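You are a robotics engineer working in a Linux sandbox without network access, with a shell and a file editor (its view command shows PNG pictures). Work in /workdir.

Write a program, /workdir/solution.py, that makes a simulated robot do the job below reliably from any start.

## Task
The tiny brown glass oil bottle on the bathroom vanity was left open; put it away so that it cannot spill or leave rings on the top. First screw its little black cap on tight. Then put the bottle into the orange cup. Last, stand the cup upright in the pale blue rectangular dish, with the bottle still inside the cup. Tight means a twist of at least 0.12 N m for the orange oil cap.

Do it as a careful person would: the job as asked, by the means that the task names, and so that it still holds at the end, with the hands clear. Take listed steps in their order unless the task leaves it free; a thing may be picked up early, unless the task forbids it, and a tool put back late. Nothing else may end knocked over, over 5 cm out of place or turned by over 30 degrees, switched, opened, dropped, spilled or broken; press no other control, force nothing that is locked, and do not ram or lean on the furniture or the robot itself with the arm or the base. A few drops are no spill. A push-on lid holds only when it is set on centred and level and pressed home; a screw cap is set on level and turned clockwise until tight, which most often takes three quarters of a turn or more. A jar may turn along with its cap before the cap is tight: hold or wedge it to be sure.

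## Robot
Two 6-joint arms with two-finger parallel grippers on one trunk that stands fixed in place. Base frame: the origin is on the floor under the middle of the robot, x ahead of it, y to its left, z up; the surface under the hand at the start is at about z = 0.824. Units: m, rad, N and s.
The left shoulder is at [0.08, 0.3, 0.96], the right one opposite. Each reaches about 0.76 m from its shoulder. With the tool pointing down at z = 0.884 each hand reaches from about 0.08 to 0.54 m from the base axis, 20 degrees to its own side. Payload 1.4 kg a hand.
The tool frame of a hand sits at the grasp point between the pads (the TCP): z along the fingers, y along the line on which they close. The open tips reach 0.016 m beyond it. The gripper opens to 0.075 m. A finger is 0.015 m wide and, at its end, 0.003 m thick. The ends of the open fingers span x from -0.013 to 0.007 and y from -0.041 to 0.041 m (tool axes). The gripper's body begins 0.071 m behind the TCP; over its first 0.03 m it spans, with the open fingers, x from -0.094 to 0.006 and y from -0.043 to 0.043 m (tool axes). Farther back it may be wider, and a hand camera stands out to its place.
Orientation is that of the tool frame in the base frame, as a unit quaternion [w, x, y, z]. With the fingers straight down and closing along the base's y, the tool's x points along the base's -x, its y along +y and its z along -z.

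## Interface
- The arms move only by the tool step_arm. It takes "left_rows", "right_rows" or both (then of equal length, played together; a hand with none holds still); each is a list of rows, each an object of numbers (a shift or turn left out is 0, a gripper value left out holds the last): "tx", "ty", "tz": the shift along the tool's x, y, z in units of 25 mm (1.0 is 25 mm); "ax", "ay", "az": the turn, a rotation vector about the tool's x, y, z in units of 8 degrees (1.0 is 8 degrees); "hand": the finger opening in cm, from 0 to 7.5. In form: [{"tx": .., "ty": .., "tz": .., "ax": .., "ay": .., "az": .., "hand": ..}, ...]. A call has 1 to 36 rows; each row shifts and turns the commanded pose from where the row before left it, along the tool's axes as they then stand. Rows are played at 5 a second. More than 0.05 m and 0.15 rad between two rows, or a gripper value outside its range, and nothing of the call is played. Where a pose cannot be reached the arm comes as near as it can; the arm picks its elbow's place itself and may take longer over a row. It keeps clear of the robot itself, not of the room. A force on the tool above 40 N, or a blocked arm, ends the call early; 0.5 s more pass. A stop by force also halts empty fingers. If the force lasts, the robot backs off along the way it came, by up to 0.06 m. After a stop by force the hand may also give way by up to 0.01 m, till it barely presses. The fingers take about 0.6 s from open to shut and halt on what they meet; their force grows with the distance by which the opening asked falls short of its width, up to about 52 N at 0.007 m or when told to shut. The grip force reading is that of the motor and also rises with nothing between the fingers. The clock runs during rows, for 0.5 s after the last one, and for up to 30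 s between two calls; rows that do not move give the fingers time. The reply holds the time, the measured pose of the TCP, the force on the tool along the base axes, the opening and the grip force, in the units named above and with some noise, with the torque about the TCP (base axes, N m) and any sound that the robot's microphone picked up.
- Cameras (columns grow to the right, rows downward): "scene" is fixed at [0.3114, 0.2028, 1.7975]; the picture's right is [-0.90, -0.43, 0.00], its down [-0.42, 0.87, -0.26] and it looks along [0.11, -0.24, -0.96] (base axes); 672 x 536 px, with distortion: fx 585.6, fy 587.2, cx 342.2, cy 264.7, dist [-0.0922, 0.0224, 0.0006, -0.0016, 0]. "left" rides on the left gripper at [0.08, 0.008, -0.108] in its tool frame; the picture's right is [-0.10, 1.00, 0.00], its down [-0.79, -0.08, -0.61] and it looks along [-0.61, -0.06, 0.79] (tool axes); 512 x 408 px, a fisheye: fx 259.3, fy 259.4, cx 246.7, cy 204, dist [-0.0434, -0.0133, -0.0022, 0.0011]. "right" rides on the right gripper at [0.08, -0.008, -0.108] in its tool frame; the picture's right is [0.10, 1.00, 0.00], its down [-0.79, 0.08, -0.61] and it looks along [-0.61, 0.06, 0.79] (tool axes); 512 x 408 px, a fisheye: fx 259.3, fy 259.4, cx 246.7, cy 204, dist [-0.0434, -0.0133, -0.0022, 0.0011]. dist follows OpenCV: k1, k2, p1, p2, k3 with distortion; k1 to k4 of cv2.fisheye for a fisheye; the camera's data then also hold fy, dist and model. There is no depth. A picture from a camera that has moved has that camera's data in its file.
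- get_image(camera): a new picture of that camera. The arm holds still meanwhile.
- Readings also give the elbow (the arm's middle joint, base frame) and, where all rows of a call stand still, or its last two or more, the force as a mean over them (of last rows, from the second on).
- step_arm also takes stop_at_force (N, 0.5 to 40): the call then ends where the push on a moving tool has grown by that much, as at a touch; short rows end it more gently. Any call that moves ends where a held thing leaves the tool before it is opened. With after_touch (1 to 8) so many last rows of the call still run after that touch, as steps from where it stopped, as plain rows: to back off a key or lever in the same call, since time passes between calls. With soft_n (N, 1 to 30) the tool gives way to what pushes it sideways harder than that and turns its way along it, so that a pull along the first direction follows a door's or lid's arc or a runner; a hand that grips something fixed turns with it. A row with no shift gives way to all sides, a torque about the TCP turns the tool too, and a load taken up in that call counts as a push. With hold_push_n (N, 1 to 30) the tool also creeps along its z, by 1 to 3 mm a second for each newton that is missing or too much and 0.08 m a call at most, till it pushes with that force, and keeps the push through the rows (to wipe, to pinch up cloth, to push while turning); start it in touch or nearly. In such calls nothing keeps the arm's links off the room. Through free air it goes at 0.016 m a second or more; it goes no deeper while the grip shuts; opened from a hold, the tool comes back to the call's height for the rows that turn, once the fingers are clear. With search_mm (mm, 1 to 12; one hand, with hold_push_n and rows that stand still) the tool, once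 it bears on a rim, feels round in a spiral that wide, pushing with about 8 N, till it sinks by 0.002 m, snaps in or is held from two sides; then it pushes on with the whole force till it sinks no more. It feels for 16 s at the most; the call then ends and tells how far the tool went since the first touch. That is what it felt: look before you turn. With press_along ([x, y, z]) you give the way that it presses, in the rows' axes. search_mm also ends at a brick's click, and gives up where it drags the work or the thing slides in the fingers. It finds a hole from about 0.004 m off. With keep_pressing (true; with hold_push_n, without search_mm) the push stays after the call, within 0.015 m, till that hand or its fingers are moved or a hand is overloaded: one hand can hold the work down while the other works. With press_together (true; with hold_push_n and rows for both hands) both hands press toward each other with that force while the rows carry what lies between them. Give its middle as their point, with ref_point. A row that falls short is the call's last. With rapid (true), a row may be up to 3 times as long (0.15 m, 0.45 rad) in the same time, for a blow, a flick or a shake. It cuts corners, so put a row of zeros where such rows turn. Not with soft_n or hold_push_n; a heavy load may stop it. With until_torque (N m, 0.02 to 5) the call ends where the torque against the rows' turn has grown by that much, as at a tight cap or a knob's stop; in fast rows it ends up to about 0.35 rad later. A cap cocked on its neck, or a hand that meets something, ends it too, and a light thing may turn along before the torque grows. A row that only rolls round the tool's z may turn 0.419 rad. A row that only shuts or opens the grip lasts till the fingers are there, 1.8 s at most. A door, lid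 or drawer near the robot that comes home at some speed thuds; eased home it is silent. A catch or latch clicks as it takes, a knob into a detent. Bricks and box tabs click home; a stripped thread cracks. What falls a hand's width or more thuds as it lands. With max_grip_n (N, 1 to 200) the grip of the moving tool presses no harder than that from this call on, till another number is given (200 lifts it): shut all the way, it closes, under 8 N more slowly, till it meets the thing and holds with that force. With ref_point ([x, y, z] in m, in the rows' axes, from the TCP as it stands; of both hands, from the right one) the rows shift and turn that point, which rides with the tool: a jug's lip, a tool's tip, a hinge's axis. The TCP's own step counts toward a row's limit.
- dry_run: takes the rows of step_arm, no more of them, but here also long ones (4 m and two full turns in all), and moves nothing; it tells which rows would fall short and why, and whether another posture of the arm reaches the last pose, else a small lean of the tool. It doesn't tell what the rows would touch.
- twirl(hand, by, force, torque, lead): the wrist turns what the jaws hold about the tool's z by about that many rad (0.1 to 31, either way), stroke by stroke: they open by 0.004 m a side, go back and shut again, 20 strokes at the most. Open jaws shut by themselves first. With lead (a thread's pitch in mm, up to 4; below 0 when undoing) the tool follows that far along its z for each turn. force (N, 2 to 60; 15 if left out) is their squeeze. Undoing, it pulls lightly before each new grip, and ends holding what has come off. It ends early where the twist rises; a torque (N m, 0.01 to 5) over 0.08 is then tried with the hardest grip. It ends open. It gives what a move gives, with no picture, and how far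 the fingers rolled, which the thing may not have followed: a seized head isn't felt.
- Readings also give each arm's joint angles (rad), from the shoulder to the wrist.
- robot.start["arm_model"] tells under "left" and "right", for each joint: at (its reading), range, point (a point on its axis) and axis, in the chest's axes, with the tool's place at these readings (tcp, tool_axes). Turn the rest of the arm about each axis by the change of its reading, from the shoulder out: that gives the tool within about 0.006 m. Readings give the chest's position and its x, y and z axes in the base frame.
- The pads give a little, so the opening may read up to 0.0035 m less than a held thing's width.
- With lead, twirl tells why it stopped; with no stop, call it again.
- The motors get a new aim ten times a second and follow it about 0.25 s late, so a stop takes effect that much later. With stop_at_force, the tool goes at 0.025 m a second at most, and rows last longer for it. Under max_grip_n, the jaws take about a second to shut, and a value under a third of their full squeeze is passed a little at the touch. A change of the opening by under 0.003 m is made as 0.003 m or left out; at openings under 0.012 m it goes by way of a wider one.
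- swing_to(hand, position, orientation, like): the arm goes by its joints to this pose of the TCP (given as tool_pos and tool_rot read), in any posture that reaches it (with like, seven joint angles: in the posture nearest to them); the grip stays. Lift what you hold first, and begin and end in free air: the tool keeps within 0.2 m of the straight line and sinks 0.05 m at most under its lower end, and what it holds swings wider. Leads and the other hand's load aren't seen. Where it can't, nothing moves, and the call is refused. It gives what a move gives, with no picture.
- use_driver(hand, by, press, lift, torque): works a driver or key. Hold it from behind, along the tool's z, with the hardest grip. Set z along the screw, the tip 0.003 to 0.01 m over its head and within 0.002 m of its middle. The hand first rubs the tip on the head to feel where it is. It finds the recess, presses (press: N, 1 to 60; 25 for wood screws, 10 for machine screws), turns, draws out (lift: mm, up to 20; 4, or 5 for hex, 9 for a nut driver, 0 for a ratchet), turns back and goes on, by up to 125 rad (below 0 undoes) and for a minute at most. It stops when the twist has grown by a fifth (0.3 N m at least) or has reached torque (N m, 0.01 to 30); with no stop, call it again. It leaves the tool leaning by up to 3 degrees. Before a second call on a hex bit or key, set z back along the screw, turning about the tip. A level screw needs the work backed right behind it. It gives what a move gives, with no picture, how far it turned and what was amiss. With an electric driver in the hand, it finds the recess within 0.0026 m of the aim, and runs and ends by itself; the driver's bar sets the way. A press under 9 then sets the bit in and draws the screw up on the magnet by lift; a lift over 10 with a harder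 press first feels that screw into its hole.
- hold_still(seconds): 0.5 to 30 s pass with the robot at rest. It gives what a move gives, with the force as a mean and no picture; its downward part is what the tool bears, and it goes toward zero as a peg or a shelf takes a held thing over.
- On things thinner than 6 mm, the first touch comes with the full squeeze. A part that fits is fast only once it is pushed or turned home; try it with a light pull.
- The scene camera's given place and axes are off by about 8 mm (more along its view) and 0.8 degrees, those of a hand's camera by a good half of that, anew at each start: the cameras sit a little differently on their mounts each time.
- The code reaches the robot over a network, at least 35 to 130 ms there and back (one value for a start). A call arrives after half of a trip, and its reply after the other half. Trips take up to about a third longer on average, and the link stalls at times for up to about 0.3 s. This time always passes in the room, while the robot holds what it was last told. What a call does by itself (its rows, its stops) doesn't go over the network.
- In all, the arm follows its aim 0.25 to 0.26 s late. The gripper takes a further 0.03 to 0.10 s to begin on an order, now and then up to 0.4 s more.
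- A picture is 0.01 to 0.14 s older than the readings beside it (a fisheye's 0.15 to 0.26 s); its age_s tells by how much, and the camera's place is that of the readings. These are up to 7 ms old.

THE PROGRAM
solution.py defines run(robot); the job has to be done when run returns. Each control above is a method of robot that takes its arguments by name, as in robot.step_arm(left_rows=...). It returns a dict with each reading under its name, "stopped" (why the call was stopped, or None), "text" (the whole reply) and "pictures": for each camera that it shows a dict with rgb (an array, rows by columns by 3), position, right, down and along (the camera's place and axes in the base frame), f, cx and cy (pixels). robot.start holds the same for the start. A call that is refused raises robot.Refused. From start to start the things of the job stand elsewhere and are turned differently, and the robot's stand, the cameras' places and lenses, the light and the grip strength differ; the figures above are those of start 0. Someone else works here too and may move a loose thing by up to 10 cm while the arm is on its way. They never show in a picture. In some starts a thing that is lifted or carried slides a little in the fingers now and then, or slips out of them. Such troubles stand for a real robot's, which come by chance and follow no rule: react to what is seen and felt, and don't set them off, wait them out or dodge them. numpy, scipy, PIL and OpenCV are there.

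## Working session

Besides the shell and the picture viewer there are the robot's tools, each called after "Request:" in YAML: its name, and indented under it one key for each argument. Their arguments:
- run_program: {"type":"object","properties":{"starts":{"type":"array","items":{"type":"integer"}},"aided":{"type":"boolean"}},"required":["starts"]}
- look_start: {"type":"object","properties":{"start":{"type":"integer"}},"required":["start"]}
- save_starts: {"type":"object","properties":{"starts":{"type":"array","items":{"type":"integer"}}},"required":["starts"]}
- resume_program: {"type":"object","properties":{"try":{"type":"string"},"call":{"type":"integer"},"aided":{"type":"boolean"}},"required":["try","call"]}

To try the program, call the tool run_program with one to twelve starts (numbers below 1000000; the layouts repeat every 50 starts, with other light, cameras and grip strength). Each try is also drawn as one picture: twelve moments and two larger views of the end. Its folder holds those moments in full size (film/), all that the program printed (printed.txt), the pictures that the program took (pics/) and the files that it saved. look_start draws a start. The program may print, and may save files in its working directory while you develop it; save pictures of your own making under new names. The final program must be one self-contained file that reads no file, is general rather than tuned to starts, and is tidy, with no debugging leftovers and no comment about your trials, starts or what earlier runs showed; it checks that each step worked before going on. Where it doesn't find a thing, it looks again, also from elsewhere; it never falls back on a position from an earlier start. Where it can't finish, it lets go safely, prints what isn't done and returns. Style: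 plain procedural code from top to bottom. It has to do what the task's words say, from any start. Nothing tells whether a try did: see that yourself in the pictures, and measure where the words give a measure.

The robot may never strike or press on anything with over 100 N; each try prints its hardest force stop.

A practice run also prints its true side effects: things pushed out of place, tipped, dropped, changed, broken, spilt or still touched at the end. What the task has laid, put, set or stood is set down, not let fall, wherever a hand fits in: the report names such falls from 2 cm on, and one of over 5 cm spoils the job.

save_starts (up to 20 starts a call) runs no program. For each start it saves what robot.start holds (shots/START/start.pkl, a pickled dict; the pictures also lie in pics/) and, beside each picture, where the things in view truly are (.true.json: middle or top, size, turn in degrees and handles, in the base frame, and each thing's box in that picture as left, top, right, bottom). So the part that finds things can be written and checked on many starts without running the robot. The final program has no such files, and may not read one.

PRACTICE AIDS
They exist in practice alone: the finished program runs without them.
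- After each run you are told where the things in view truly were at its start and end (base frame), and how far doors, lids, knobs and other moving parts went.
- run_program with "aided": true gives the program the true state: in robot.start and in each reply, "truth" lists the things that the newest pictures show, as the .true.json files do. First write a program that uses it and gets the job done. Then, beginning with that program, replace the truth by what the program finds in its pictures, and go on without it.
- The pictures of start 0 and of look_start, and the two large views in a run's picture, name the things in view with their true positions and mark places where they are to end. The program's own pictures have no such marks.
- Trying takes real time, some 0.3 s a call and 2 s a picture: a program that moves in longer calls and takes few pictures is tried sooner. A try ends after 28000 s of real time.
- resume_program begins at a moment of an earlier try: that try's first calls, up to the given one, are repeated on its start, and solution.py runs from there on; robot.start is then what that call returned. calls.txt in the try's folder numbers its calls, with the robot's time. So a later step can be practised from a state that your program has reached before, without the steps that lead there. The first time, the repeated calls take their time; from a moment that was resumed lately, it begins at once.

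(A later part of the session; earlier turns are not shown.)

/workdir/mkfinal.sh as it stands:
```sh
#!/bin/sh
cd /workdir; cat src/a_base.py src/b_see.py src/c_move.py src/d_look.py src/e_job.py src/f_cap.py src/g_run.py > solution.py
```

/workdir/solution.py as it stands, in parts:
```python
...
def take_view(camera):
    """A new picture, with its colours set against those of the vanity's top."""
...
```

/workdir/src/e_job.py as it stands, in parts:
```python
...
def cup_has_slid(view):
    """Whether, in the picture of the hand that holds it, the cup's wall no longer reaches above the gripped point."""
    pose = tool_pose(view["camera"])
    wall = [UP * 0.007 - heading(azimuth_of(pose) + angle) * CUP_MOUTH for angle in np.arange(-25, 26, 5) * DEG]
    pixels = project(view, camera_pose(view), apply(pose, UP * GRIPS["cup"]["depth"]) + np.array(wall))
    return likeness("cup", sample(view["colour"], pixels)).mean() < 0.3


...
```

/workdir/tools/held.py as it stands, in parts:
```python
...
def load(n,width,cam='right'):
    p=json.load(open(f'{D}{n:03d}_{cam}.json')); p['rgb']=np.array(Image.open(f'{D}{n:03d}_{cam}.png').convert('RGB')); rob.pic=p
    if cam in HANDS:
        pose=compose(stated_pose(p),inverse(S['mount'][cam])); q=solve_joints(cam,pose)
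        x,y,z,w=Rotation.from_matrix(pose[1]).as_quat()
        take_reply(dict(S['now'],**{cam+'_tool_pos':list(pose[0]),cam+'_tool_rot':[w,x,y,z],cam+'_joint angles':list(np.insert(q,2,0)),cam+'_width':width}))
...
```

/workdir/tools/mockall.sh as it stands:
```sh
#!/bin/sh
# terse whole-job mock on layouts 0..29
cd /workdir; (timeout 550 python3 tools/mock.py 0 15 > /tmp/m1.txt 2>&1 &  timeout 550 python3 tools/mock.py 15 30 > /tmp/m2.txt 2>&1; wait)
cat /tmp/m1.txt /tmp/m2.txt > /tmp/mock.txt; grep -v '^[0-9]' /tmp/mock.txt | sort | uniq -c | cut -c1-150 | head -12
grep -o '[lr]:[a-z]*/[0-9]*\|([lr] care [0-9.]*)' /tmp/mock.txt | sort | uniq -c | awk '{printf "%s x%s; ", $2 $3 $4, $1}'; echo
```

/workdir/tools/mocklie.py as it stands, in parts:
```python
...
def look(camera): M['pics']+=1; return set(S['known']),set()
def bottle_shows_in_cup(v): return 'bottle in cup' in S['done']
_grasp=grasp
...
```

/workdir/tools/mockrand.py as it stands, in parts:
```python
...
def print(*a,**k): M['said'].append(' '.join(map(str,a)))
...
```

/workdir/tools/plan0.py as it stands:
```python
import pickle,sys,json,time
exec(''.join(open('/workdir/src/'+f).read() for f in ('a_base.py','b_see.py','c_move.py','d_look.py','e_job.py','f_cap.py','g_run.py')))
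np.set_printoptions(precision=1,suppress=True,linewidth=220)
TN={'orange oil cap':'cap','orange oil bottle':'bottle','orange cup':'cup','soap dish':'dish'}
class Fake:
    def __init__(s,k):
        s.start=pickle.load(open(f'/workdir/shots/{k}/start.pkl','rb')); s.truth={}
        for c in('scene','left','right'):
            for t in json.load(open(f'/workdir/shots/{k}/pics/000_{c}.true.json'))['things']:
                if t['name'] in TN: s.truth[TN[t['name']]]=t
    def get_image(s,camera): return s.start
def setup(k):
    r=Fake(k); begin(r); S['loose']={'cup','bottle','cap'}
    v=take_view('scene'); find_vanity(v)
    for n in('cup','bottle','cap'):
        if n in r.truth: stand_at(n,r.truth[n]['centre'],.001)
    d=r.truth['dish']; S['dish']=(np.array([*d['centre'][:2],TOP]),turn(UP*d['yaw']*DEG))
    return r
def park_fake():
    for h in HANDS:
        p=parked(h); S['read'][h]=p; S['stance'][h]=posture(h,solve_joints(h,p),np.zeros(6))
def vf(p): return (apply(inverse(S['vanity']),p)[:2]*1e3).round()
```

```bash
cd /workdir && cat > /tmp/h3.py <<'E'
__name__='x'
exec(open('/workdir/tools/held.py').read())
for n in (268,273,279,284):
    load(n,.065); print(n,cup_has_slid(take_view('right')))
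E
python3 /tmp/h3.py | tail -4; for f in tools/mock.py tools/mocklie.py tools/mockrand.py; do grep -q "def bottle_shows_in_cup" $f && sed -i 's/^def bottle_shows_in_cup(v)/def cup_has_slid(v): return False\ndef bottle_shows_in_cup(v)/' $f; done; tools/mockall.sh | cut -c1-200; ./mkfinal.sh; cp solution.py final_v3.py; awk 'length>120{print FILENAME": "FNR": "length}' solution.py; python3 - <<'E'
import ast,re
s=open('/workdir/solution.py').read(); t=ast.parse(s)
names=[n.name for n in t.body if isinstance(n,(ast.FunctionDef,ast.ClassDef))]+[x.id for n in t.body if isinstance(n,ast.Assign) for x in n.targets if isinstance(x,ast.Name)]
print('unused:',[n for n in names if len(re.findall(r'\b'+n+r'\b',s))<2],'dups:',[n for n in set(names) if names.count(n)>1])
st=eval(open('/workdir/starts_v2.txt').read()); print(st[12:24],[x%50 for x in st[12:24]])
E
diff final_v2.py final_v3.py
```

```text
268 False
273 False
279 True
284 True
     30 not done: cup in dish
    300 trouble: the dish is not under the cup
(lcare0.7) x4; (lcare0.8) x4; l:cap/30 x1; l:cap/40 x17; l:cap/45 x3; l:cap/50 x1; l:cap/55 x8; l:cup/45 x105; l:cup/50 x21; l:cup/55 x4; l:top/25 x2; l:top/30 x13; l:top/35 x11; l:top/40 x4; l:waist/
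unused: [] dups: []
[757214, 146512, 176532, 465276, 284360, 790830, 616628, 651384, 607287, 836069, 778405, 641354] [14, 12, 32, 26, 10, 30, 28, 34, 37, 19, 5, 4]
1175c1175
<     "cup": {"thing": "cup", "height": 68 * MM, "depth": 2 * MM, "open": 0.075, "width": 0.064, "force": 12},
---
>     "cup": {"thing": "cup", "height": 68 * MM, "depth": 2 * MM, "open": 0.075, "width": 0.064, "force": 25},
1305c1305
< def check_load(hand):
---
> def see_load(hand):
1307a1308
>     name = grip["thing"]
1310,1313c1311,1314
<             raise Trouble(f"the {grip['thing']} has slipped out")
<         if grip is not GRIPS["cap"]:
<             allow_sliding(grip["thing"], by, tipping)
<         if grip["thing"] in look(hand)[0] or grip is GRIPS["cap"]:
---
>             raise Trouble(f"the {name} has slipped out")
>         if name != "cap":
>             allow_sliding(name, by, tipping)
>         if name in look(hand)[0] or name == "cap":
1316a1318,1334
> def cup_has_slid(view):
>     """Whether, in the picture of the hand that holds it, the cup's wall no longer reaches above the gripped point."""
>     pose = tool_pose(view["camera"])
>     wall = [UP * 0.007 - heading(azimuth_of(pose) + angle) * CUP_MOUTH for angle in np.arange(-25, 26, 5) * DEG]
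>     pixels = project(view, camera_pose(view), apply(pose, UP * GRIPS["cup"]["depth"]) + np.array(wall))
>     return likeness("cup", sample(view["colour"], pixels)).mean() < 0.3
> 
> 
> def check_load(hand):
>     """Looks at what the hand holds. A cup that has slid is stood down on the spot, to be gripped anew."""
>     see_load(hand)
>     if S["grip"][hand] is GRIPS["cup"] and cup_has_slid(take_view(hand)):
>         touch_down(hand)
>         release(hand)
>         raise Trouble("the cup has slid in the fingers")
> 
> 
1342c1360
< def carry(hand, place, lift, ignore=()):
---
> def carry(hand, place, lift, ignore=(), check=check_load):
1346c1364
<     check_load(hand)
---
>     check(hand)
1352c1370
<     check_load(hand)
---
>     check(hand)
1372c1390,1391
<         if level - tool_pose(hand)[0][2] < 0.004:
---
>         gap = apply(thing_pose(name), S["shape"][name][0])[:, 2].min() - TOP
>         if level - tool_pose(hand)[0][2] < 0.004 or gap < -0.006:
1374c1393
<     if apply(thing_pose(name), S["shape"][name][0])[:, 2].min() > TOP + 0.025:
---
>     if gap > 0.035:
1394c1413
<     check_load(hand)
---
>     see_load(hand)
1429c1448
<             carry(hand, place, lift)
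---
>             carry(hand, place, lift, check=see_load)
```

```bash
cd /workdir && grep -n "get_image" tools/plan0.py tools/mock.py | cut -c1-170; for f in tools/mock.py tools/mocklie.py tools/mockrand.py; do sed -i 's/^def cup_has_slid(v): return False/def cup_has_slid(v): return False\n_tv=take_view\ndef take_view(c): return None if c in HANDS else _tv(c)/' $f; done; tools/mockall.sh | cut -c1-200; cmp solution.py final_v3.py
```

```text
tools/plan0.py:11:    def get_image(s,camera): return s.start
     30 done: the capped bottle stands in the cup, and the cup in the dish
(lcare0.7) x4; (lcare0.8) x4; l:cap/30 x1; l:cap/40 x18; l:cap/45 x2; l:cap/50 x1; l:cap/55 x8; l:cup/45 x14; l:cup/50 x2; l:cup/55 x1; l:top/25 x2; l:top/30 x13; l:top/35 x11; l:top/40 x4; l:waist/40
```

Request:
run_program:
  starts: [757214,146512,176532,465276,284360,790830,616628,651384,607287,836069,778405,641354]
  aided: false

```text
start 757214: the program ran to its end; ended at 530 s after 273 calls; force stops 0; side effects: none; picture: runs/041_start757214/film.png
truly, at the start (base frame, m): orange oil bottle middle [0.474, -0.062, 0.858], turned 163.0 degrees; orange cup middle [0.526, 0.054, 0.872], turned 54.0 degrees; soap dish middle [0.524, -0.223, 0.839], turned -65.0 degrees; curling iron switch middle [0.5, -0.347, 0.866], slid to 0.0 (shut 0.0, open 0.012); coil hair tie middle [0.436, -0.429, 0.974], turned 35.0 degrees; hair dryer cord middle [0.467, -0.437, 0.927]; fuchsia lipstick middle [0.414, -0.484, 0.995], turned -45.0 degrees; fuchsia lipstick cap middle [0.414, -0.484, 1.02], turned -45.0 degrees; curling iron middle [0.543, -0.391, 0.843], turned -45.0 degrees; glass ring dish middle [0.488, -0.481, 0.985], turned -45.0 degrees; coil hair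 tie middle [0.429, -0.53, 0.974], turned -5.0 degrees; curling iron clamp middle [0.577, -0.424, 0.861], turned to -0.0 degrees (shut 0.0, open 20.0); curling iron cord middle [0.56, -0.341, 0.719]; toilet flush lever middle [0.474, -0.518, 0.728], turned to -0.0 degrees (shut 0.0, open 32.0); orange oil cap middle [0.679, 0.17, 0.837], turned -45.0 degrees; black claw clip middle [0.479, -0.57, 0.989], turned -30.0 degrees
truly, at the end (base frame, m): orange oil bottle middle [0.527, -0.223, 0.867], turned 154.0 degrees; orange cup middle [0.526, -0.219, 0.877], turned 26.0 degrees; soap dish middle [0.524, -0.223, 0.839], turned -65.0 degrees; coil hair tie middle [0.436, -0.429, 0.974], turned 35.0 degrees; fuchsia lipstick middle [0.414, -0.484, 0.995], turned -45.0 degrees; fuchsia lipstick cap middle [0.414, -0.484, 1.02], turned -45.0 degrees; hair dryer cord middle [0.467, -0.437, 0.927]; curling iron switch middle [0.5, -0.347, 0.866], slid to 0.0 (shut 0.0, open 0.012); orange oil cap middle [0.527, -0.223, 0.896], turned -147.0 degrees; coil hair tie middle [0.429, -0.53, 0.974], turned -5.0 degrees; glass ring dish middle [0.488, -0.481, 0.985], turned -45.0 degrees; curling iron middle [0.543, -0.391, 0.843], turned -45.0 degrees; black claw clip middle [0.479, -0.57, 0.989], turned -30.0 degrees; curling iron clamp middle [0.577, -0.424, 0.861], turned to -0.0 degrees (shut 0.0, open 20.0); black claw clip jaw middle [0.468, -0.59, 0.985], turned to -0.0 degrees (shut 0.0, open 45.0); perfume bottle middle [0.477, -0.456, 1.247], turned -135.0 degrees
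truly, parts that move: curling iron switch slides from 0 (shut) to 12 (open) mm: 0 at the start, 0 to 0 on the way, 0 at the end; curling iron clamp turns from 0 (shut) to 20 (open) degrees: -0 at the start, -0 to -0 on the way, -0 at the end; toilet flush lever turns from 0 (shut) to 32 (open) degrees: -0 at the start, -0 to -0 on the way, -0 at the end; black claw clip jaw turns from 0 (shut) to 45 (open) degrees: -0 at the start, -0 to -0 on the way, -0 at the end; water spray trigger turns from 0 (shut) to 22 (open) degrees: -0 at the start, -0 to -0 on the way, -0 at the end; hair dryer switch slides from 0 (shut) to 18 (open) mm: 0 at the start, 0 to 0 on the way, 0 at the end; beard wash pump slides from 0 (shut) to 14 (open) mm: -0 at the start, -0 to -0 on the way, -0 at the end; sink stopper slides from 0 (shut) to 6 (open) mm: 0 at the start, 0 to 0 on the way, 0 at the end
done: the capped bottle stands in the cup, and the cup in the dish

start 146512: the program ran to its end; ended at 421 s after 229 calls; force stops 0; side effects: none; picture: runs/041_start146512/film.png
truly, at the start (base frame, m): orange oil bottle middle [0.388, -0.002, 0.858], turned 43.0 degrees; orange cup middle [0.503, 0.081, 0.872], turned -47.0 degrees; soap dish middle [0.45, -0.136, 0.839], turned 46.0 degrees; curling iron middle [0.508, -0.355, 0.843], turned -45.0 degrees; hair dryer cord middle [0.432, -0.401, 0.927]; coil hair tie middle [0.401, -0.394, 0.974], turned 35.0 degrees; curling iron clamp middle [0.542, -0.389, 0.861], turned to -0.0 degrees (shut 0.0, open 20.0); curling iron cord middle [0.525, -0.306, 0.719]; water spray trigger middle [0.607, -0.275, 0.96], turned to -0.0 degrees (shut 0.0, open 22.0); fuchsia lipstick middle [0.378, -0.449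, 0.995], turned -45.0 degrees; glass ring dish middle [0.453, -0.445, 0.985], turned -45.0 degrees; water spray bottle middle [0.636, -0.291, 0.917], turned -120.0 degrees; fuchsia lipstick cap middle [0.378, -0.449, 1.02], turned -45.0 degrees; orange oil cap middle [0.643, 0.205, 0.837], turned -45.0 degrees; toilet flush lever middle [0.439, -0.482, 0.728], turned to -0.0 degrees (shut 0.0, open 32.0); coil hair tie middle [0.503, -0.503, 0.974], turned -45.0 degrees
truly, at the end (base frame, m): orange oil bottle middle [0.458, -0.144, 0.867], turned 51.0 degrees; orange cup middle [0.452, -0.136, 0.877], turned -63.0 degrees; soap dish middle [0.45, -0.136, 0.839], turned 46.0 degrees; coil hair tie middle [0.401, -0.394, 0.974], turned 35.0 degrees; fuchsia lipstick middle [0.378, -0.449, 0.995], turned -45.0 degrees; fuchsia lipstick cap middle [0.378, -0.449, 1.02], turned -45.0 degrees; hair dryer cord middle [0.432, -0.401, 0.927]; curling iron switch middle [0.465, -0.312, 0.866], slid to 0.0 (shut 0.0, open 0.012); coil hair tie middle [0.393, -0.495, 0.974], turned -5.0 degrees; glass ring dish middle [0.453, -0.445, 0.985], turned -45.0 degrees; orange oil cap middle [0.458, -0.144, 0.896], turned -138.0 degrees; curling iron middle [0.508, -0.355, 0.843], turned -45.0 degrees; black claw clip middle [0.444, -0.535, 0.989], turned -30.0 degrees; black claw clip jaw middle [0.433, -0.554, 0.985], turned to -0.0 degrees (shut 0.0, open 45.0); curling iron clamp middle [0.542, -0.389, 0.861], turned to -0.0 degrees (shut 0.0, open 20.0); coil hair tie middle [0.503, -0.503, 0.974], turned -45.0 degrees
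truly, parts that move: curling iron clamp turns from 0 (shut) to 20 (open) degrees: -0 at the start, -0 to -0 on the way, -0 at the end; water spray trigger turns from 0 (shut) to 22 (open) degrees: -0 at the start, -0 to -0 on the way, -0 at the end; toilet flush lever turns from 0 (shut) to 32 (open) degrees: -0 at the start, -0 to -0 on the way, -0 at the end; curling iron switch slides from 0 (shut) to 12 (open) mm: 0 at the start, 0 to 0 on the way, 0 at the end; black claw clip jaw turns from 0 (shut) to 45 (open) degrees: -0 at the start, -0 to -0 on the way, -0 at the end; sink stopper slides from 0 (shut) to 6 (open) mm: 0 at the start, 0 to 0 on the way, 0 at the end; beard wash pump slides from 0 (shut) to 14 (open) mm: -0 at the start, -0 to -0 on the way, -0 at the end; cold sink handle turns from 0 (shut) to 70 (open) degrees: 0 at the start, 0 to 0 on the way, 0 at the end
done: the capped bottle stands in the cup, and the cup in the dish

start 176532: the program ran to its end; ended at 454 s after 252 calls; force stops 0; side effects: none; picture: runs/041_start176532/film.png
truly, at the start (base frame, m): orange oil bottle middle [0.476, 0.018, 0.858], turned 134.0 degrees; orange cup middle [0.547, 0.132, 0.872], turned 59.0 degrees; soap dish middle [0.447, -0.206, 0.839], turned -61.0 degrees; curling iron switch middle [0.429, -0.347, 0.866], slid to 0.0 (shut 0.0, open 0.012); curling iron middle [0.473, -0.391, 0.843], turned -45.0 degrees; hair dryer cord middle [0.397, -0.437, 0.927]; water spray trigger middle [0.572, -0.31, 0.96], turned to -0.0 degrees (shut 0.0, open 22.0); coil hair tie middle [0.366, -0.429, 0.974], turned 35.0 degrees; curling iron cord middle [0.489, -0.341, 0.719]; curling iron clamp middle [0.506, -0.424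, 0.861], turned to -0.0 degrees (shut 0.0, open 20.0); water spray bottle middle [0.601, -0.327, 0.917], turned -120.0 degrees; orange oil cap middle [0.608, 0.17, 0.837], turned -45.0 degrees; glass ring dish middle [0.417, -0.481, 0.985], turned -45.0 degrees; beard wash bottle middle [0.681, -0.295, 0.899], turned -155.0 degrees; beard wash pump middle [0.678, -0.288, 0.997], slid to -0.0 (shut 0.0, open 0.014); toilet flush lever middle [0.404, -0.518, 0.728], turned to -0.0 degrees (shut 0.0, open 32.0)
truly, at the end (base frame, m): orange oil bottle middle [0.455, -0.214, 0.867], turned 141.0 degrees; orange cup middle [0.45, -0.209, 0.877], turned 34.0 degrees; soap dish middle [0.447, -0.206, 0.839], turned -61.0 degrees; coil hair tie middle [0.366, -0.429, 0.974], turned 35.0 degrees; fuchsia lipstick middle [0.343, -0.484, 0.995], turned -45.0 degrees; hair dryer cord middle [0.397, -0.437, 0.927]; fuchsia lipstick cap middle [0.343, -0.484, 1.02], turned -45.0 degrees; curling iron switch middle [0.429, -0.347, 0.866], slid to 0.0 (shut 0.0, open 0.012); orange oil cap middle [0.455, -0.214, 0.896], turned -68.0 degrees; glass ring dish middle [0.417, -0.481, 0.985], turned -45.0 degrees; coil hair tie middle [0.358, -0.53, 0.974], turned -5.0 degrees; curling iron middle [0.473, -0.391, 0.843], turned -45.0 degrees; curling iron clamp middle [0.506, -0.424, 0.861], turned to -0.0 degrees (shut 0.0, open 20.0); black claw clip middle [0.409, -0.57, 0.989], turned -30.0 degrees; water spray trigger middle [0.572, -0.31, 0.96], turned to -0.0 degrees (shut 0.0, open 22.0); coil hair tie middle [0.468, -0.539, 0.974], turned -45.0 degrees
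truly, parts that move: curling iron switch slides from 0 (shut) to 12 (open) mm: 0 at the start, 0 to 0 on the way, 0 at the end; water spray trigger turns from 0 (shut) to 22 (open) degrees: -0 at the start, -0 to -0 on the way, -0 at the end; curling iron clamp turns from 0 (shut) to 20 (open) degrees: -0 at the start, -0 to -0 on the way, -0 at the end; beard wash pump slides from 0 (shut) to 14 (open) mm: -0 at the start, -0 to -0 on the way, -0 at the end; toilet flush lever turns from 0 (shut) to 32 (open) degrees: -0 at the start, -0 to -0 on the way, -0 at the end; sink stopper slides from 0 (shut) to 6 (open) mm: 0 at the start, 0 to 0 on the way, 0 at the end; hand soap pump slides from 0 (shut) to 14 (open) mm: -0 at the start, -0 to -0 on the way, -0 at the end; cold sink handle turns from 0 (shut) to 70 (open) degrees: 0 at the start, 0 to 0 on the way, 0 at the end
done: the capped bottle stands in the cup, and the cup in the dish

start 465276: the program ran to its end; ended at 537 s after 274 calls; force stops 0; side effects: none; picture: runs/041_start465276/film.png
truly, at the start (base frame, m): orange oil bottle middle [0.533, 0.048, 0.858], turned -37.0 degrees; orange cup middle [0.578, 0.11, 0.872], turned 48.0 degrees; soap dish middle [0.52, -0.129, 0.839], turned 142.0 degrees; coil hair tie middle [0.472, -0.394, 0.974], turned 35.0 degrees; hair dryer cord middle [0.503, -0.401, 0.927]; curling iron switch middle [0.535, -0.312, 0.866], slid to 0.0 (shut 0.0, open 0.012); fuchsia lipstick middle [0.449, -0.449, 0.995], turned -45.0 degrees; fuchsia lipstick cap middle [0.449, -0.449, 1.02], turned -45.0 degrees; coil hair tie middle [0.464, -0.495, 0.974], turned -5.0 degrees; glass ring dish middle [0.523, -0.445, 0.985], turned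 -45.0 degrees; curling iron middle [0.579, -0.355, 0.843], turned -45.0 degrees; toilet flush lever middle [0.51, -0.482, 0.728], turned to -0.0 degrees (shut 0.0, open 32.0); curling iron clamp middle [0.612, -0.389, 0.861], turned to -0.0 degrees (shut 0.0, open 20.0); black claw clip middle [0.515, -0.535, 0.989], turned -30.0 degrees; orange oil cap middle [0.714, 0.205, 0.837], turned -45.0 degrees; curling iron cord middle [0.595, -0.306, 0.719]
truly, at the end (base frame, m): orange oil bottle middle [0.528, -0.138, 0.867], turned -42.0 degrees; orange cup middle [0.524, -0.133, 0.877], turned 29.0 degrees; soap dish middle [0.52, -0.129, 0.839], turned 142.0 degrees; coil hair tie middle [0.472, -0.394, 0.974], turned 35.0 degrees; fuchsia lipstick middle [0.449, -0.449, 0.995], turned -45.0 degrees; fuchsia lipstick cap middle [0.449, -0.449, 1.02], turned -45.0 degrees; hair dryer cord middle [0.503, -0.401, 0.927]; coil hair tie middle [0.464, -0.495, 0.974], turned -5.0 degrees; curling iron switch middle [0.535, -0.312, 0.866], slid to 0.0 (shut 0.0, open 0.012); glass ring dish middle [0.523, -0.445, 0.985], turned -45.0 degrees; orange oil cap middle [0.528, -0.138, 0.896], turned -125.0 degrees; black claw clip middle [0.515, -0.535, 0.989], turned -30.0 degrees; curling iron middle [0.579, -0.355, 0.843], turned -45.0 degrees; black claw clip jaw middle [0.503, -0.554, 0.985], turned to -0.0 degrees (shut 0.0, open 45.0); hair dryer middle [0.249, -0.654, 1.005], turned -135.0 degrees; coil hair tie middle [0.574, -0.503, 0.974], turned -45.0 degrees
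truly, parts that move: curling iron switch slides from 0 (shut) to 12 (open) mm: 0 at the start, 0 to 0 on the way, 0 at the end; toilet flush lever turns from 0 (shut) to 32 (open) degrees: -0 at the start, -0 to -0 on the way, -0 at the end; curling iron clamp turns from 0 (shut) to 20 (open) degrees: -0 at the start, -0 to -0 on the way, -0 at the end; black claw clip jaw turns from 0 (shut) to 45 (open) degrees: -0 at the start, -0 to -0 on the way, -0 at the end; hair dryer switch slides from 0 (shut) to 18 (open) mm: 0 at the start, 0 to 0 on the way, 0 at the end; water spray trigger turns from 0 (shut) to 22 (open) degrees: -0 at the start, -0 to -0 on the way, -0 at the end; sink stopper slides from 0 (shut) to 6 (open) mm: 0 at the start, 0 to 0 on the way, 0 at the end; beard wash pump slides from 0 (shut) to 14 (open) mm: -0 at the start, -0 to -0 on the way, -0 at the end
done: the capped bottle stands in the cup, and the cup in the dish

start 284360: the program ran to its end; ended at 567 s after 294 calls; force stops 0; side effects: none; picture: runs/041_start284360/film.png
truly, at the start (base frame, m): orange oil bottle middle [0.448, -0.025, 0.858], turned -117.0 degrees; orange cup middle [0.573, 0.156, 0.872], turned -83.0 degrees; soap dish middle [0.457, -0.164, 0.839], turned 138.0 degrees; curling iron middle [0.508, -0.355, 0.843], turned -45.0 degrees; hair dryer cord middle [0.432, -0.401, 0.927]; coil hair tie middle [0.401, -0.394, 0.974], turned 35.0 degrees; curling iron clamp middle [0.542, -0.389, 0.861], turned to -0.0 degrees (shut 0.0, open 20.0); curling iron cord middle [0.525, -0.306, 0.719]; water spray trigger middle [0.607, -0.275, 0.96], turned to -0.0 degrees (shut 0.0, open 22.0); glass ring dish middle [0.453,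 -0.445, 0.985], turned -45.0 degrees; water spray bottle middle [0.636, -0.291, 0.917], turned -120.0 degrees; fuchsia lipstick cap middle [0.378, -0.449, 1.02], turned -45.0 degrees; orange oil cap middle [0.643, 0.205, 0.837], turned -45.0 degrees; coil hair tie middle [0.393, -0.495, 0.974], turned -5.0 degrees; toilet flush lever middle [0.439, -0.482, 0.728], turned to -0.0 degrees (shut 0.0, open 32.0); coil hair tie middle [0.503, -0.503, 0.974], turned -45.0 degrees
truly, at the end (base frame, m): orange oil bottle middle [0.455, -0.163, 0.867], turned 175.0 degrees; orange cup middle [0.46, -0.165, 0.877], turned -123.0 degrees; soap dish middle [0.457, -0.164, 0.839], turned 138.0 degrees; coil hair tie middle [0.401, -0.394, 0.974], turned 35.0 degrees; fuchsia lipstick middle [0.378, -0.449, 0.995], turned -45.0 degrees; fuchsia lipstick cap middle [0.378, -0.449, 1.02], turned -45.0 degrees; hair dryer cord middle [0.432, -0.401, 0.927]; curling iron switch middle [0.465, -0.312, 0.866], slid to 0.0 (shut 0.0, open 0.012); coil hair tie middle [0.393, -0.495, 0.974], turned -5.0 degrees; glass ring dish middle [0.453, -0.445, 0.985], turned -45.0 degrees; orange oil cap middle [0.455, -0.163, 0.896], turned -173.0 degrees; curling iron middle [0.508, -0.355, 0.843], turned -45.0 degrees; black claw clip middle [0.444, -0.535, 0.989], turned -30.0 degrees; black claw clip jaw middle [0.433, -0.554, 0.985], turned to -0.0 degrees (shut 0.0, open 45.0); coil hair tie middle [0.503, -0.503, 0.974], turned -45.0 degrees; curling iron clamp middle [0.542, -0.389, 0.861], turned to -0.0 degrees (shut 0.0, open 20.0)
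truly, parts that move: curling iron clamp turns from 0 (shut) to 20 (open) degrees: -0 at the start, -0 to -0 on the way, -0 at the end; water spray trigger turns from 0 (shut) to 22 (open) degrees: -0 at the start, -0 to -0 on the way, -0 at the end; toilet flush lever turns from 0 (shut) to 32 (open) degrees: -0 at the start, -0 to -0 on the way, -0 at the end; black claw clip jaw turns from 0 (shut) to 45 (open) degrees: -0 at the start, -0 to -0 on the way, -0 at the end; curling iron switch slides from 0 (shut) to 12 (open) mm: 0 at the start, 0 to 0 on the way, 0 at the end; beard wash pump slides from 0 (shut) to 14 (open) mm: -0 at the start, -0 to -0 on the way, -0 at the end; sink stopper slides from 0 (shut) to 6 (open) mm: 0 at the start, 0 to 0 on the way, 0 at the end; cold sink handle turns from 0 (shut) to 70 (open) degrees: 0 at the start, 0 to 0 on the way, 0 at the end
trouble: the left hand was stopped (stopped in row 4 (left hand): the held thing left the tool; the commanded pose is now the measured one)
done: the capped bottle stands in the cup, and the cup in the dish

start 790830: the program ran to its end; ended at 446 s after 227 calls; force stops 0; side effects: none; picture: runs/041_start790830/film.png
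truly, at the start (base frame, m): orange oil bottle middle [0.499, 0.066, 0.858], turned 10.0 degrees; orange cup middle [0.544, 0.133, 0.872], turned -22.0 degrees; soap dish middle [0.459, -0.148, 0.839], turned -137.0 degrees; curling iron switch middle [0.465, -0.312, 0.866], slid to 0.0 (shut 0.0, open 0.012); curling iron middle [0.508, -0.355, 0.843], turned -45.0 degrees; hair dryer cord middle [0.432, -0.401, 0.927]; coil hair tie middle [0.401, -0.394, 0.974], turned 35.0 degrees; curling iron clamp middle [0.542, -0.389, 0.861], turned to -0.0 degrees (shut 0.0, open 20.0); curling iron cord middle [0.525, -0.306, 0.719]; water spray trigger middle [0.607, -0.275, 0.96], turned to -0.0 degrees (shut 0.0, open 22.0); fuchsia lipstick middle [0.378, -0.449, 0.995], turned -45.0 degrees; glass ring dish middle [0.453, -0.445, 0.985], turned -45.0 degrees; water spray bottle middle [0.636, -0.291, 0.917], turned -120.0 degrees; fuchsia lipstick cap middle [0.378, -0.449, 1.02], turned -45.0 degrees; orange oil cap middle [0.643, 0.205, 0.837], turned -45.0 degrees; coil hair tie middle [0.393, -0.495, 0.974], turned -5.0 degrees
truly, at the end (base frame, m): orange oil bottle middle [0.466, -0.153, 0.867], turned -9.0 degrees; orange cup middle [0.462, -0.149, 0.877], turned -52.0 degrees; soap dish middle [0.459, -0.148, 0.839], turned -137.0 degrees; coil hair tie middle [0.401, -0.394, 0.974], turned 35.0 degrees; fuchsia lipstick middle [0.378, -0.449, 0.995], turned -45.0 degrees; fuchsia lipstick cap middle [0.378, -0.449, 1.02], turned -45.0 degrees; hair dryer cord middle [0.432, -0.401, 0.927]; curling iron switch middle [0.465, -0.312, 0.866], slid to 0.0 (shut 0.0, open 0.012); coil hair tie middle [0.393, -0.495, 0.974], turned -5.0 degrees; glass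 ring dish middle [0.453, -0.445, 0.985], turned -45.0 degrees; orange oil cap middle [0.466, -0.153, 0.896], turned -134.0 degrees; curling iron middle [0.508, -0.355, 0.843], turned -45.0 degrees; black claw clip middle [0.444, -0.535, 0.989], turned -30.0 degrees; black claw clip jaw middle [0.433, -0.554, 0.985], turned to -0.0 degrees (shut 0.0, open 45.0); hair dryer switch middle [0.2, -0.615, 1.021], slid to 0.0 (shut 0.0, open 0.018); coil hair tie middle [0.503, -0.503, 0.974], turned -45.0 degrees
truly, parts that move: curling iron switch slides from 0 (shut) to 12 (open) mm: 0 at the start, 0 to 0 on the way, 0 at the end; curling iron clamp turns from 0 (shut) to 20 (open) degrees: -0 at the start, -0 to -0 on the way, -0 at the end; water spray trigger turns from 0 (shut) to 22 (open) degrees: -0 at the start, -0 to -0 on the way, -0 at the end; toilet flush lever turns from 0 (shut) to 32 (open) degrees: -0 at the start, -0 to -0 on the way, -0 at the end; black claw clip jaw turns from 0 (shut) to 45 (open) degrees: -0 at the start, -0 to -0 on the way, -0 at the end; sink stopper slides from 0 (shut) to 6 (open) mm: 0 at the start, 0 to 0 on the way, 0 at the end; cold sink handle turns from 0 (shut) to 70 (open) degrees: 0 at the start, 0 to 0 on the way, 0 at the end; beard wash pump slides from 0 (shut) to 14 (open) mm: -0 at the start, -0 to -0 on the way, -0 at the end
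done: the capped bottle stands in the cup, and the cup in the dish

start 616628: the program ran to its end; ended at 473 s after 261 calls; force stops 0; side effects: none; picture: runs/041_start616628/film.png
truly, at the start (base frame, m): orange oil bottle middle [0.4, -0.009, 0.858], turned 120.0 degrees; orange cup middle [0.578, 0.169, 0.872], turned 48.0 degrees; soap dish middle [0.449, -0.115, 0.839], turned 127.0 degrees; curling iron middle [0.508, -0.355, 0.843], turned -45.0 degrees; hair dryer cord middle [0.432, -0.401, 0.927]; coil hair tie middle [0.401, -0.394, 0.974], turned 35.0 degrees; curling iron clamp middle [0.542, -0.389, 0.861], turned to -0.0 degrees (shut 0.0, open 20.0); curling iron cord middle [0.525, -0.306, 0.719]; water spray trigger middle [0.607, -0.275, 0.96], turned to -0.0 degrees (shut 0.0, open 22.0); fuchsia lipstick middle [0.378, -0.449, 0.995], turned -45.0 degrees; glass ring dish middle [0.453, -0.445, 0.985], turned -45.0 degrees; water spray bottle middle [0.636, -0.291, 0.917], turned -120.0 degrees; fuchsia lipstick cap middle [0.378, -0.449, 1.02], turned -45.0 degrees; orange oil cap middle [0.643, 0.205, 0.837], turned -45.0 degrees; coil hair tie middle [0.393, -0.495, 0.974], turned -5.0 degrees; toilet flush lever middle [0.439, -0.482, 0.728], turned to -0.0 degrees (shut 0.0, open 32.0)
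truly, at the end (base frame, m): orange oil bottle middle [0.455, -0.122, 0.867], turned 104.0 degrees; orange cup middle [0.451, -0.117, 0.877], turned 12.0 degrees; soap dish middle [0.449, -0.115, 0.839], turned 127.0 degrees; coil hair tie middle [0.401, -0.394, 0.974], turned 35.0 degrees; fuchsia lipstick middle [0.378, -0.449, 0.995], turned -45.0 degrees; fuchsia lipstick cap middle [0.378, -0.449, 1.02], turned -45.0 degrees; hair dryer cord middle [0.432, -0.401, 0.927]; coil hair tie middle [0.393, -0.495, 0.974], turned -5.0 degrees; curling iron switch middle [0.465, -0.312, 0.866], slid to 0.0 (shut 0.0, open 0.012); glass ring dish middle [0.453, -0.445, 0.985], turned -45.0 degrees; orange oil cap middle [0.455, -0.122, 0.896], turned -123.0 degrees; curling iron middle [0.508, -0.355, 0.843], turned -45.0 degrees; black claw clip middle [0.444, -0.535, 0.989], turned -30.0 degrees; black claw clip jaw middle [0.433, -0.554, 0.985], turned to -0.0 degrees (shut 0.0, open 45.0); hair dryer switch middle [0.2, -0.615, 1.021], slid to 0.0 (shut 0.0, open 0.018); coil hair tie middle [0.503, -0.503, 0.974], turned -45.0 degrees
truly, parts that move: curling iron clamp turns from 0 (shut) to 20 (open) degrees: -0 at the start, -0 to -0 on the way, -0 at the end; water spray trigger turns from 0 (shut) to 22 (open) degrees: -0 at the start, -0 to -0 on the way, -0 at the end; toilet flush lever turns from 0 (shut) to 32 (open) degrees: -0 at the start, -0 to -0 on the way, -0 at the end; curling iron switch slides from 0 (shut) to 12 (open) mm: 0 at the start, 0 to 0 on the way, 0 at the end; sink stopper slides from 0 (shut) to 6 (open) mm: 0 at the start, 0 to 0 on the way, 0 at the end; black claw clip jaw turns from 0 (shut) to 45 (open) degrees: -0 at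 the start, -0 to -0 on the way, -0 at the end; beard wash pump slides from 0 (shut) to 14 (open) mm: -0 at the start, -0 to -0 on the way, -0 at the end; face mist spray button slides from 0 (shut) to 5 (open) mm: -0 at the start, -0 to -0 on the way, -0 at the end
trouble: something has been moved
done: the capped bottle stands in the cup, and the cup in the dish

start 651384: the program ran to its end; ended at 528 s after 275 calls; force stops 0; side effects: none; picture: runs/041_start651384/film.png
truly, at the start (base frame, m): orange oil bottle middle [0.468, -0.037, 0.858], turned 28.0 degrees; orange cup middle [0.532, 0.05, 0.872], turned 112.0 degrees; soap dish middle [0.484, -0.245, 0.839], turned 33.0 degrees; curling iron middle [0.508, -0.426, 0.843], turned -45.0 degrees; hair dryer cord middle [0.432, -0.472, 0.927]; coil hair tie middle [0.401, -0.465, 0.974], turned 35.0 degrees; curling iron clamp middle [0.542, -0.46, 0.861], turned to -0.0 degrees (shut 0.0, open 20.0); curling iron cord middle [0.525, -0.377, 0.719]; water spray trigger middle [0.607, -0.345, 0.96], turned to -0.0 degrees (shut 0.0, open 22.0); glass ring dish middle [0.453, -0.516, 0.985], turned -45.0 degrees; fuchsia lipstick middle [0.378, -0.52, 0.995], turned -45.0 degrees; water spray bottle middle [0.636, -0.362, 0.917], turned -120.0 degrees; fuchsia lipstick cap middle [0.378, -0.52, 1.02], turned -45.0 degrees; toilet flush lever middle [0.439, -0.553, 0.728], turned to -0.0 degrees (shut 0.0, open 32.0); orange oil cap middle [0.643, 0.134, 0.837], turned -45.0 degrees; beard wash bottle middle [0.716, -0.33, 0.899], turned -155.0 degrees
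truly, at the end (base frame, m): orange oil bottle middle [0.483, -0.245, 0.867], turned 11.0 degrees; orange cup middle [0.482, -0.243, 0.877], turned 83.0 degrees; soap dish middle [0.484, -0.245, 0.839], turned 33.0 degrees; coil hair tie middle [0.401, -0.465, 0.974], turned 35.0 degrees; orange oil cap middle [0.483, -0.245, 0.896], turned -133.0 degrees; curling iron switch middle [0.465, -0.383, 0.866], slid to 0.0 (shut 0.0, open 0.012); fuchsia lipstick middle [0.378, -0.52, 0.995], turned -45.0 degrees; hair dryer cord middle [0.432, -0.472, 0.927]; fuchsia lipstick cap middle [0.378, -0.52, 1.02], turned -45.0 degrees; glass ring dish middle [0.453, -0.516, 0.985], turned -45.0 degrees; coil hair tie middle [0.393, -0.566, 0.974], turned -5.0 degrees; curling iron middle [0.508, -0.426, 0.843], turned -45.0 degrees; curling iron clamp middle [0.542, -0.46, 0.861], turned to -0.0 degrees (shut 0.0, open 20.0); water spray trigger middle [0.607, -0.345, 0.96], turned to -0.0 degrees (shut 0.0, open 22.0); black claw clip middle [0.444, -0.606, 0.989], turned -30.0 degrees; perfume bottle middle [0.442, -0.491, 1.247], turned -135.0 degrees
truly, parts that move: curling iron clamp turns from 0 (shut) to 20 (open) degrees: -0 at the start, -0 to -0 on the way, -0 at the end; water spray trigger turns from 0 (shut) to 22 (open) degrees: -0 at the start, -0 to -0 on the way, -0 at the end; toilet flush lever turns from 0 (shut) to 32 (open) degrees: -0 at the start, -0 to -0 on the way, -0 at the end; beard wash pump slides from 0 (shut) to 14 (open) mm: -0 at the start, -0 to -0 on the way, -0 at the end; curling iron switch slides from 0 (shut) to 12 (open) mm: 0 at the start, 0 to 0 on the way, 0 at the end; sink stopper slides from 0 (shut) to 6 (open) mm: 0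 at the start, 0 to 0 on the way, 0 at the end; cold sink handle turns from 0 (shut) to 70 (open) degrees: 0 at the start, 0 to 0 on the way, 0 at the end; hot sink handle turns from 0 (shut) to 70 (open) degrees: 0 at the start, 0 to 0 on the way, 0 at the end
done: the capped bottle stands in the cup, and the cup in the dish

start 607287: the program ran to its end; ended at 739 s after 374 calls; force stops 0; side effects: none; picture: runs/041_start607287/film.png
truly, at the start (base frame, m): orange oil bottle middle [0.546, 0.034, 0.858], turned 64.0 degrees; orange cup middle [0.636, 0.161, 0.872], turned 128.0 degrees; soap dish middle [0.559, -0.194, 0.839], turned -56.0 degrees; coil hair tie middle [0.472, -0.394, 0.974], turned 35.0 degrees; hair dryer cord middle [0.503, -0.401, 0.927]; curling iron switch middle [0.535, -0.312, 0.866], slid to 0.0 (shut 0.0, open 0.012); fuchsia lipstick middle [0.449, -0.449, 0.995], turned -45.0 degrees; fuchsia lipstick cap middle [0.449, -0.449, 1.02], turned -45.0 degrees; coil hair tie middle [0.464, -0.495, 0.974], turned -5.0 degrees; glass ring dish middle [0.523, -0.445, 0.985], turned -45.0 degrees; curling iron middle [0.579, -0.355, 0.843], turned -45.0 degrees; toilet flush lever middle [0.51, -0.482, 0.728], turned to -0.0 degrees (shut 0.0, open 32.0); curling iron clamp middle [0.612, -0.389, 0.861], turned to -0.0 degrees (shut 0.0, open 20.0); black claw clip middle [0.515, -0.535, 0.989], turned -30.0 degrees; curling iron cord middle [0.595, -0.306, 0.719]; orange oil cap middle [0.714, 0.205, 0.837], turned -45.0 degrees
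truly, at the end (base frame, m): orange oil bottle middle [0.567, -0.197, 0.867], turned 53.0 degrees; orange cup middle [0.563, -0.191, 0.877], turned 93.0 degrees; soap dish middle [0.559, -0.194, 0.839], turned -56.0 degrees; coil hair tie middle [0.472, -0.394, 0.974], turned 35.0 degrees; fuchsia lipstick middle [0.449, -0.449, 0.995], turned -45.0 degrees; fuchsia lipstick cap middle [0.449, -0.449, 1.02], turned -45.0 degrees; hair dryer cord middle [0.503, -0.401, 0.927]; coil hair tie middle [0.464, -0.495, 0.974], turned -5.0 degrees; curling iron switch middle [0.535, -0.312, 0.866], slid to 0.0 (shut 0.0, open 0.012); glass ring dish middle [0.523, -0.445, 0.985], turned -45.0 degrees; orange oil cap middle [0.567, -0.197, 0.896], turned -125.0 degrees; curling iron middle [0.579, -0.355, 0.843], turned -45.0 degrees; black claw clip middle [0.515, -0.535, 0.989], turned -30.0 degrees; black claw clip jaw middle [0.503, -0.554, 0.985], turned to -0.0 degrees (shut 0.0, open 45.0); coil hair tie middle [0.574, -0.503, 0.974], turned -45.0 degrees; hair dryer middle [0.249, -0.654, 1.005], turned -135.0 degrees
truly, parts that move: curling iron switch slides from 0 (shut) to 12 (open) mm: 0 at the start, 0 to 0 on the way, 0 at the end; toilet flush lever turns from 0 (shut) to 32 (open) degrees: -0 at the start, -0 to -0 on the way, -0 at the end; curling iron clamp turns from 0 (shut) to 20 (open) degrees: -0 at the start, -0 to -0 on the way, -0 at the end; black claw clip jaw turns from 0 (shut) to 45 (open) degrees: -0 at the start, -0 to -0 on the way, -0 at the end; water spray trigger turns from 0 (shut) to 22 (open) degrees: -0 at the start, -0 to -0 on the way, -0 at the end; hair dryer switch slides from 0 (shut) to 18 (open) mm: 0 at the start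, 0 to 0 on the way, 0 at the end; sink stopper slides from 0 (shut) to 6 (open) mm: 0 at the start, 0 to 0 on the way, 0 at the end; beard wash pump slides from 0 (shut) to 14 (open) mm: -0 at the start, -0 to -0 on the way, -0 at the end
trouble: something has been moved
done: the capped bottle stands in the cup, and the cup in the dish

start 836069: the program ran to its end; ended at 83 s after 36 calls; force stops 0; side effects: none; picture: runs/041_start836069/film.png
truly, at the start (base frame, m): orange oil bottle middle [0.386, 0.004, 0.858], turned -107.0 degrees; orange cup middle [0.566, 0.153, 0.872], turned 83.0 degrees; soap dish middle [0.456, -0.115, 0.839], turned 136.0 degrees; curling iron switch middle [0.465, -0.312, 0.866], slid to 0.0 (shut 0.0, open 0.012); curling iron middle [0.508, -0.355, 0.843], turned -45.0 degrees; hair dryer cord middle [0.432, -0.401, 0.927]; coil hair tie middle [0.401, -0.394, 0.974], turned 35.0 degrees; curling iron clamp middle [0.542, -0.389, 0.861], turned to -0.0 degrees (shut 0.0, open 20.0); curling iron cord middle [0.525, -0.306, 0.719]; water spray trigger middle [0.607, -0.275, 0.96], turned to -0.0 degrees (shut 0.0, open 22.0); fuchsia lipstick middle [0.378, -0.449, 0.995], turned -45.0 degrees; glass ring dish middle [0.453, -0.445, 0.985], turned -45.0 degrees; water spray bottle middle [0.636, -0.291, 0.917], turned -120.0 degrees; fuchsia lipstick cap middle [0.378, -0.449, 1.02], turned -45.0 degrees; orange oil cap middle [0.643, 0.205, 0.837], turned -45.0 degrees; coil hair tie middle [0.393, -0.495, 0.974], turned -5.0 degrees
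truly, at the end (base frame, m): orange oil bottle middle [0.386, 0.004, 0.858], turned -107.0 degrees; orange cup middle [0.566, 0.153, 0.872], turned 83.0 degrees; soap dish middle [0.456, -0.115, 0.839], turned 136.0 degrees; coil hair tie middle [0.401, -0.394, 0.974], turned 35.0 degrees; fuchsia lipstick middle [0.378, -0.449, 0.995], turned -45.0 degrees; fuchsia lipstick cap middle [0.378, -0.449, 1.02], turned -45.0 degrees; hair dryer cord middle [0.432, -0.401, 0.927]; curling iron switch middle [0.465, -0.312, 0.866], slid to 0.0 (shut 0.0, open 0.012); coil hair tie middle [0.393, -0.495, 0.974], turned -5.0 degrees; glass ring dish middle [0.453, -0.445, 0.985], turned -45.0 degrees; curling iron middle [0.508, -0.355, 0.843], turned -45.0 degrees; black claw clip middle [0.444, -0.535, 0.989], turned -30.0 degrees; black claw clip jaw middle [0.433, -0.554, 0.985], turned to -0.0 degrees (shut 0.0, open 45.0); curling iron clamp middle [0.542, -0.389, 0.861], turned to -0.0 degrees (shut 0.0, open 20.0); coil hair tie middle [0.503, -0.503, 0.974], turned -45.0 degrees; perfume bottle middle [0.442, -0.421, 1.247], turned -135.0 degrees
truly, parts that move: curling iron switch slides from 0 (shut) to 12 (open) mm: 0 at the start, 0 to 0 on the way, 0 at the end; curling iron clamp turns from 0 (shut) to 20 (open) degrees: -0 at the start, -0 to -0 on the way, -0 at the end; water spray trigger turns from 0 (shut) to 22 (open) degrees: -0 at the start, -0 to -0 on the way, -0 at the end; toilet flush lever turns from 0 (shut) to 32 (open) degrees: -0 at the start, -0 to -0 on the way, -0 at the end; black claw clip jaw turns from 0 (shut) to 45 (open) degrees: -0 at the start, -0 to -0 on the way, -0 at the end; sink stopper slides from 0 (shut) to 6 (open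) mm: 0 at the start, 0 to 0 on the way, 0 at the end; cold sink handle turns from 0 (shut) to 70 (open) degrees: 0 at the start, 0 to 0 on the way, 0 at the end; hot sink handle turns from 0 (shut) to 70 (open) degrees: 0 at the start, 0 to 0 on the way, 0 at the end
trouble: no hand can take the bottle where it has to go
trouble: no hand can take the bottle where it has to go
trouble: no hand can take the bottle where it has to go
trouble: no hand can take the bottle where it has to go
trouble: no hand can take the bottle where it has to go
trouble: no hand can take the bottle where it has to go
trouble: no hand can take the bottle where it has to go
trouble: no hand can take the bottle where it has to go
trouble: no hand can take the bottle where it has to go
trouble: no hand can take the bottle where it has to go
not done: cap on, cap tight, bottle in cup, cup in dish

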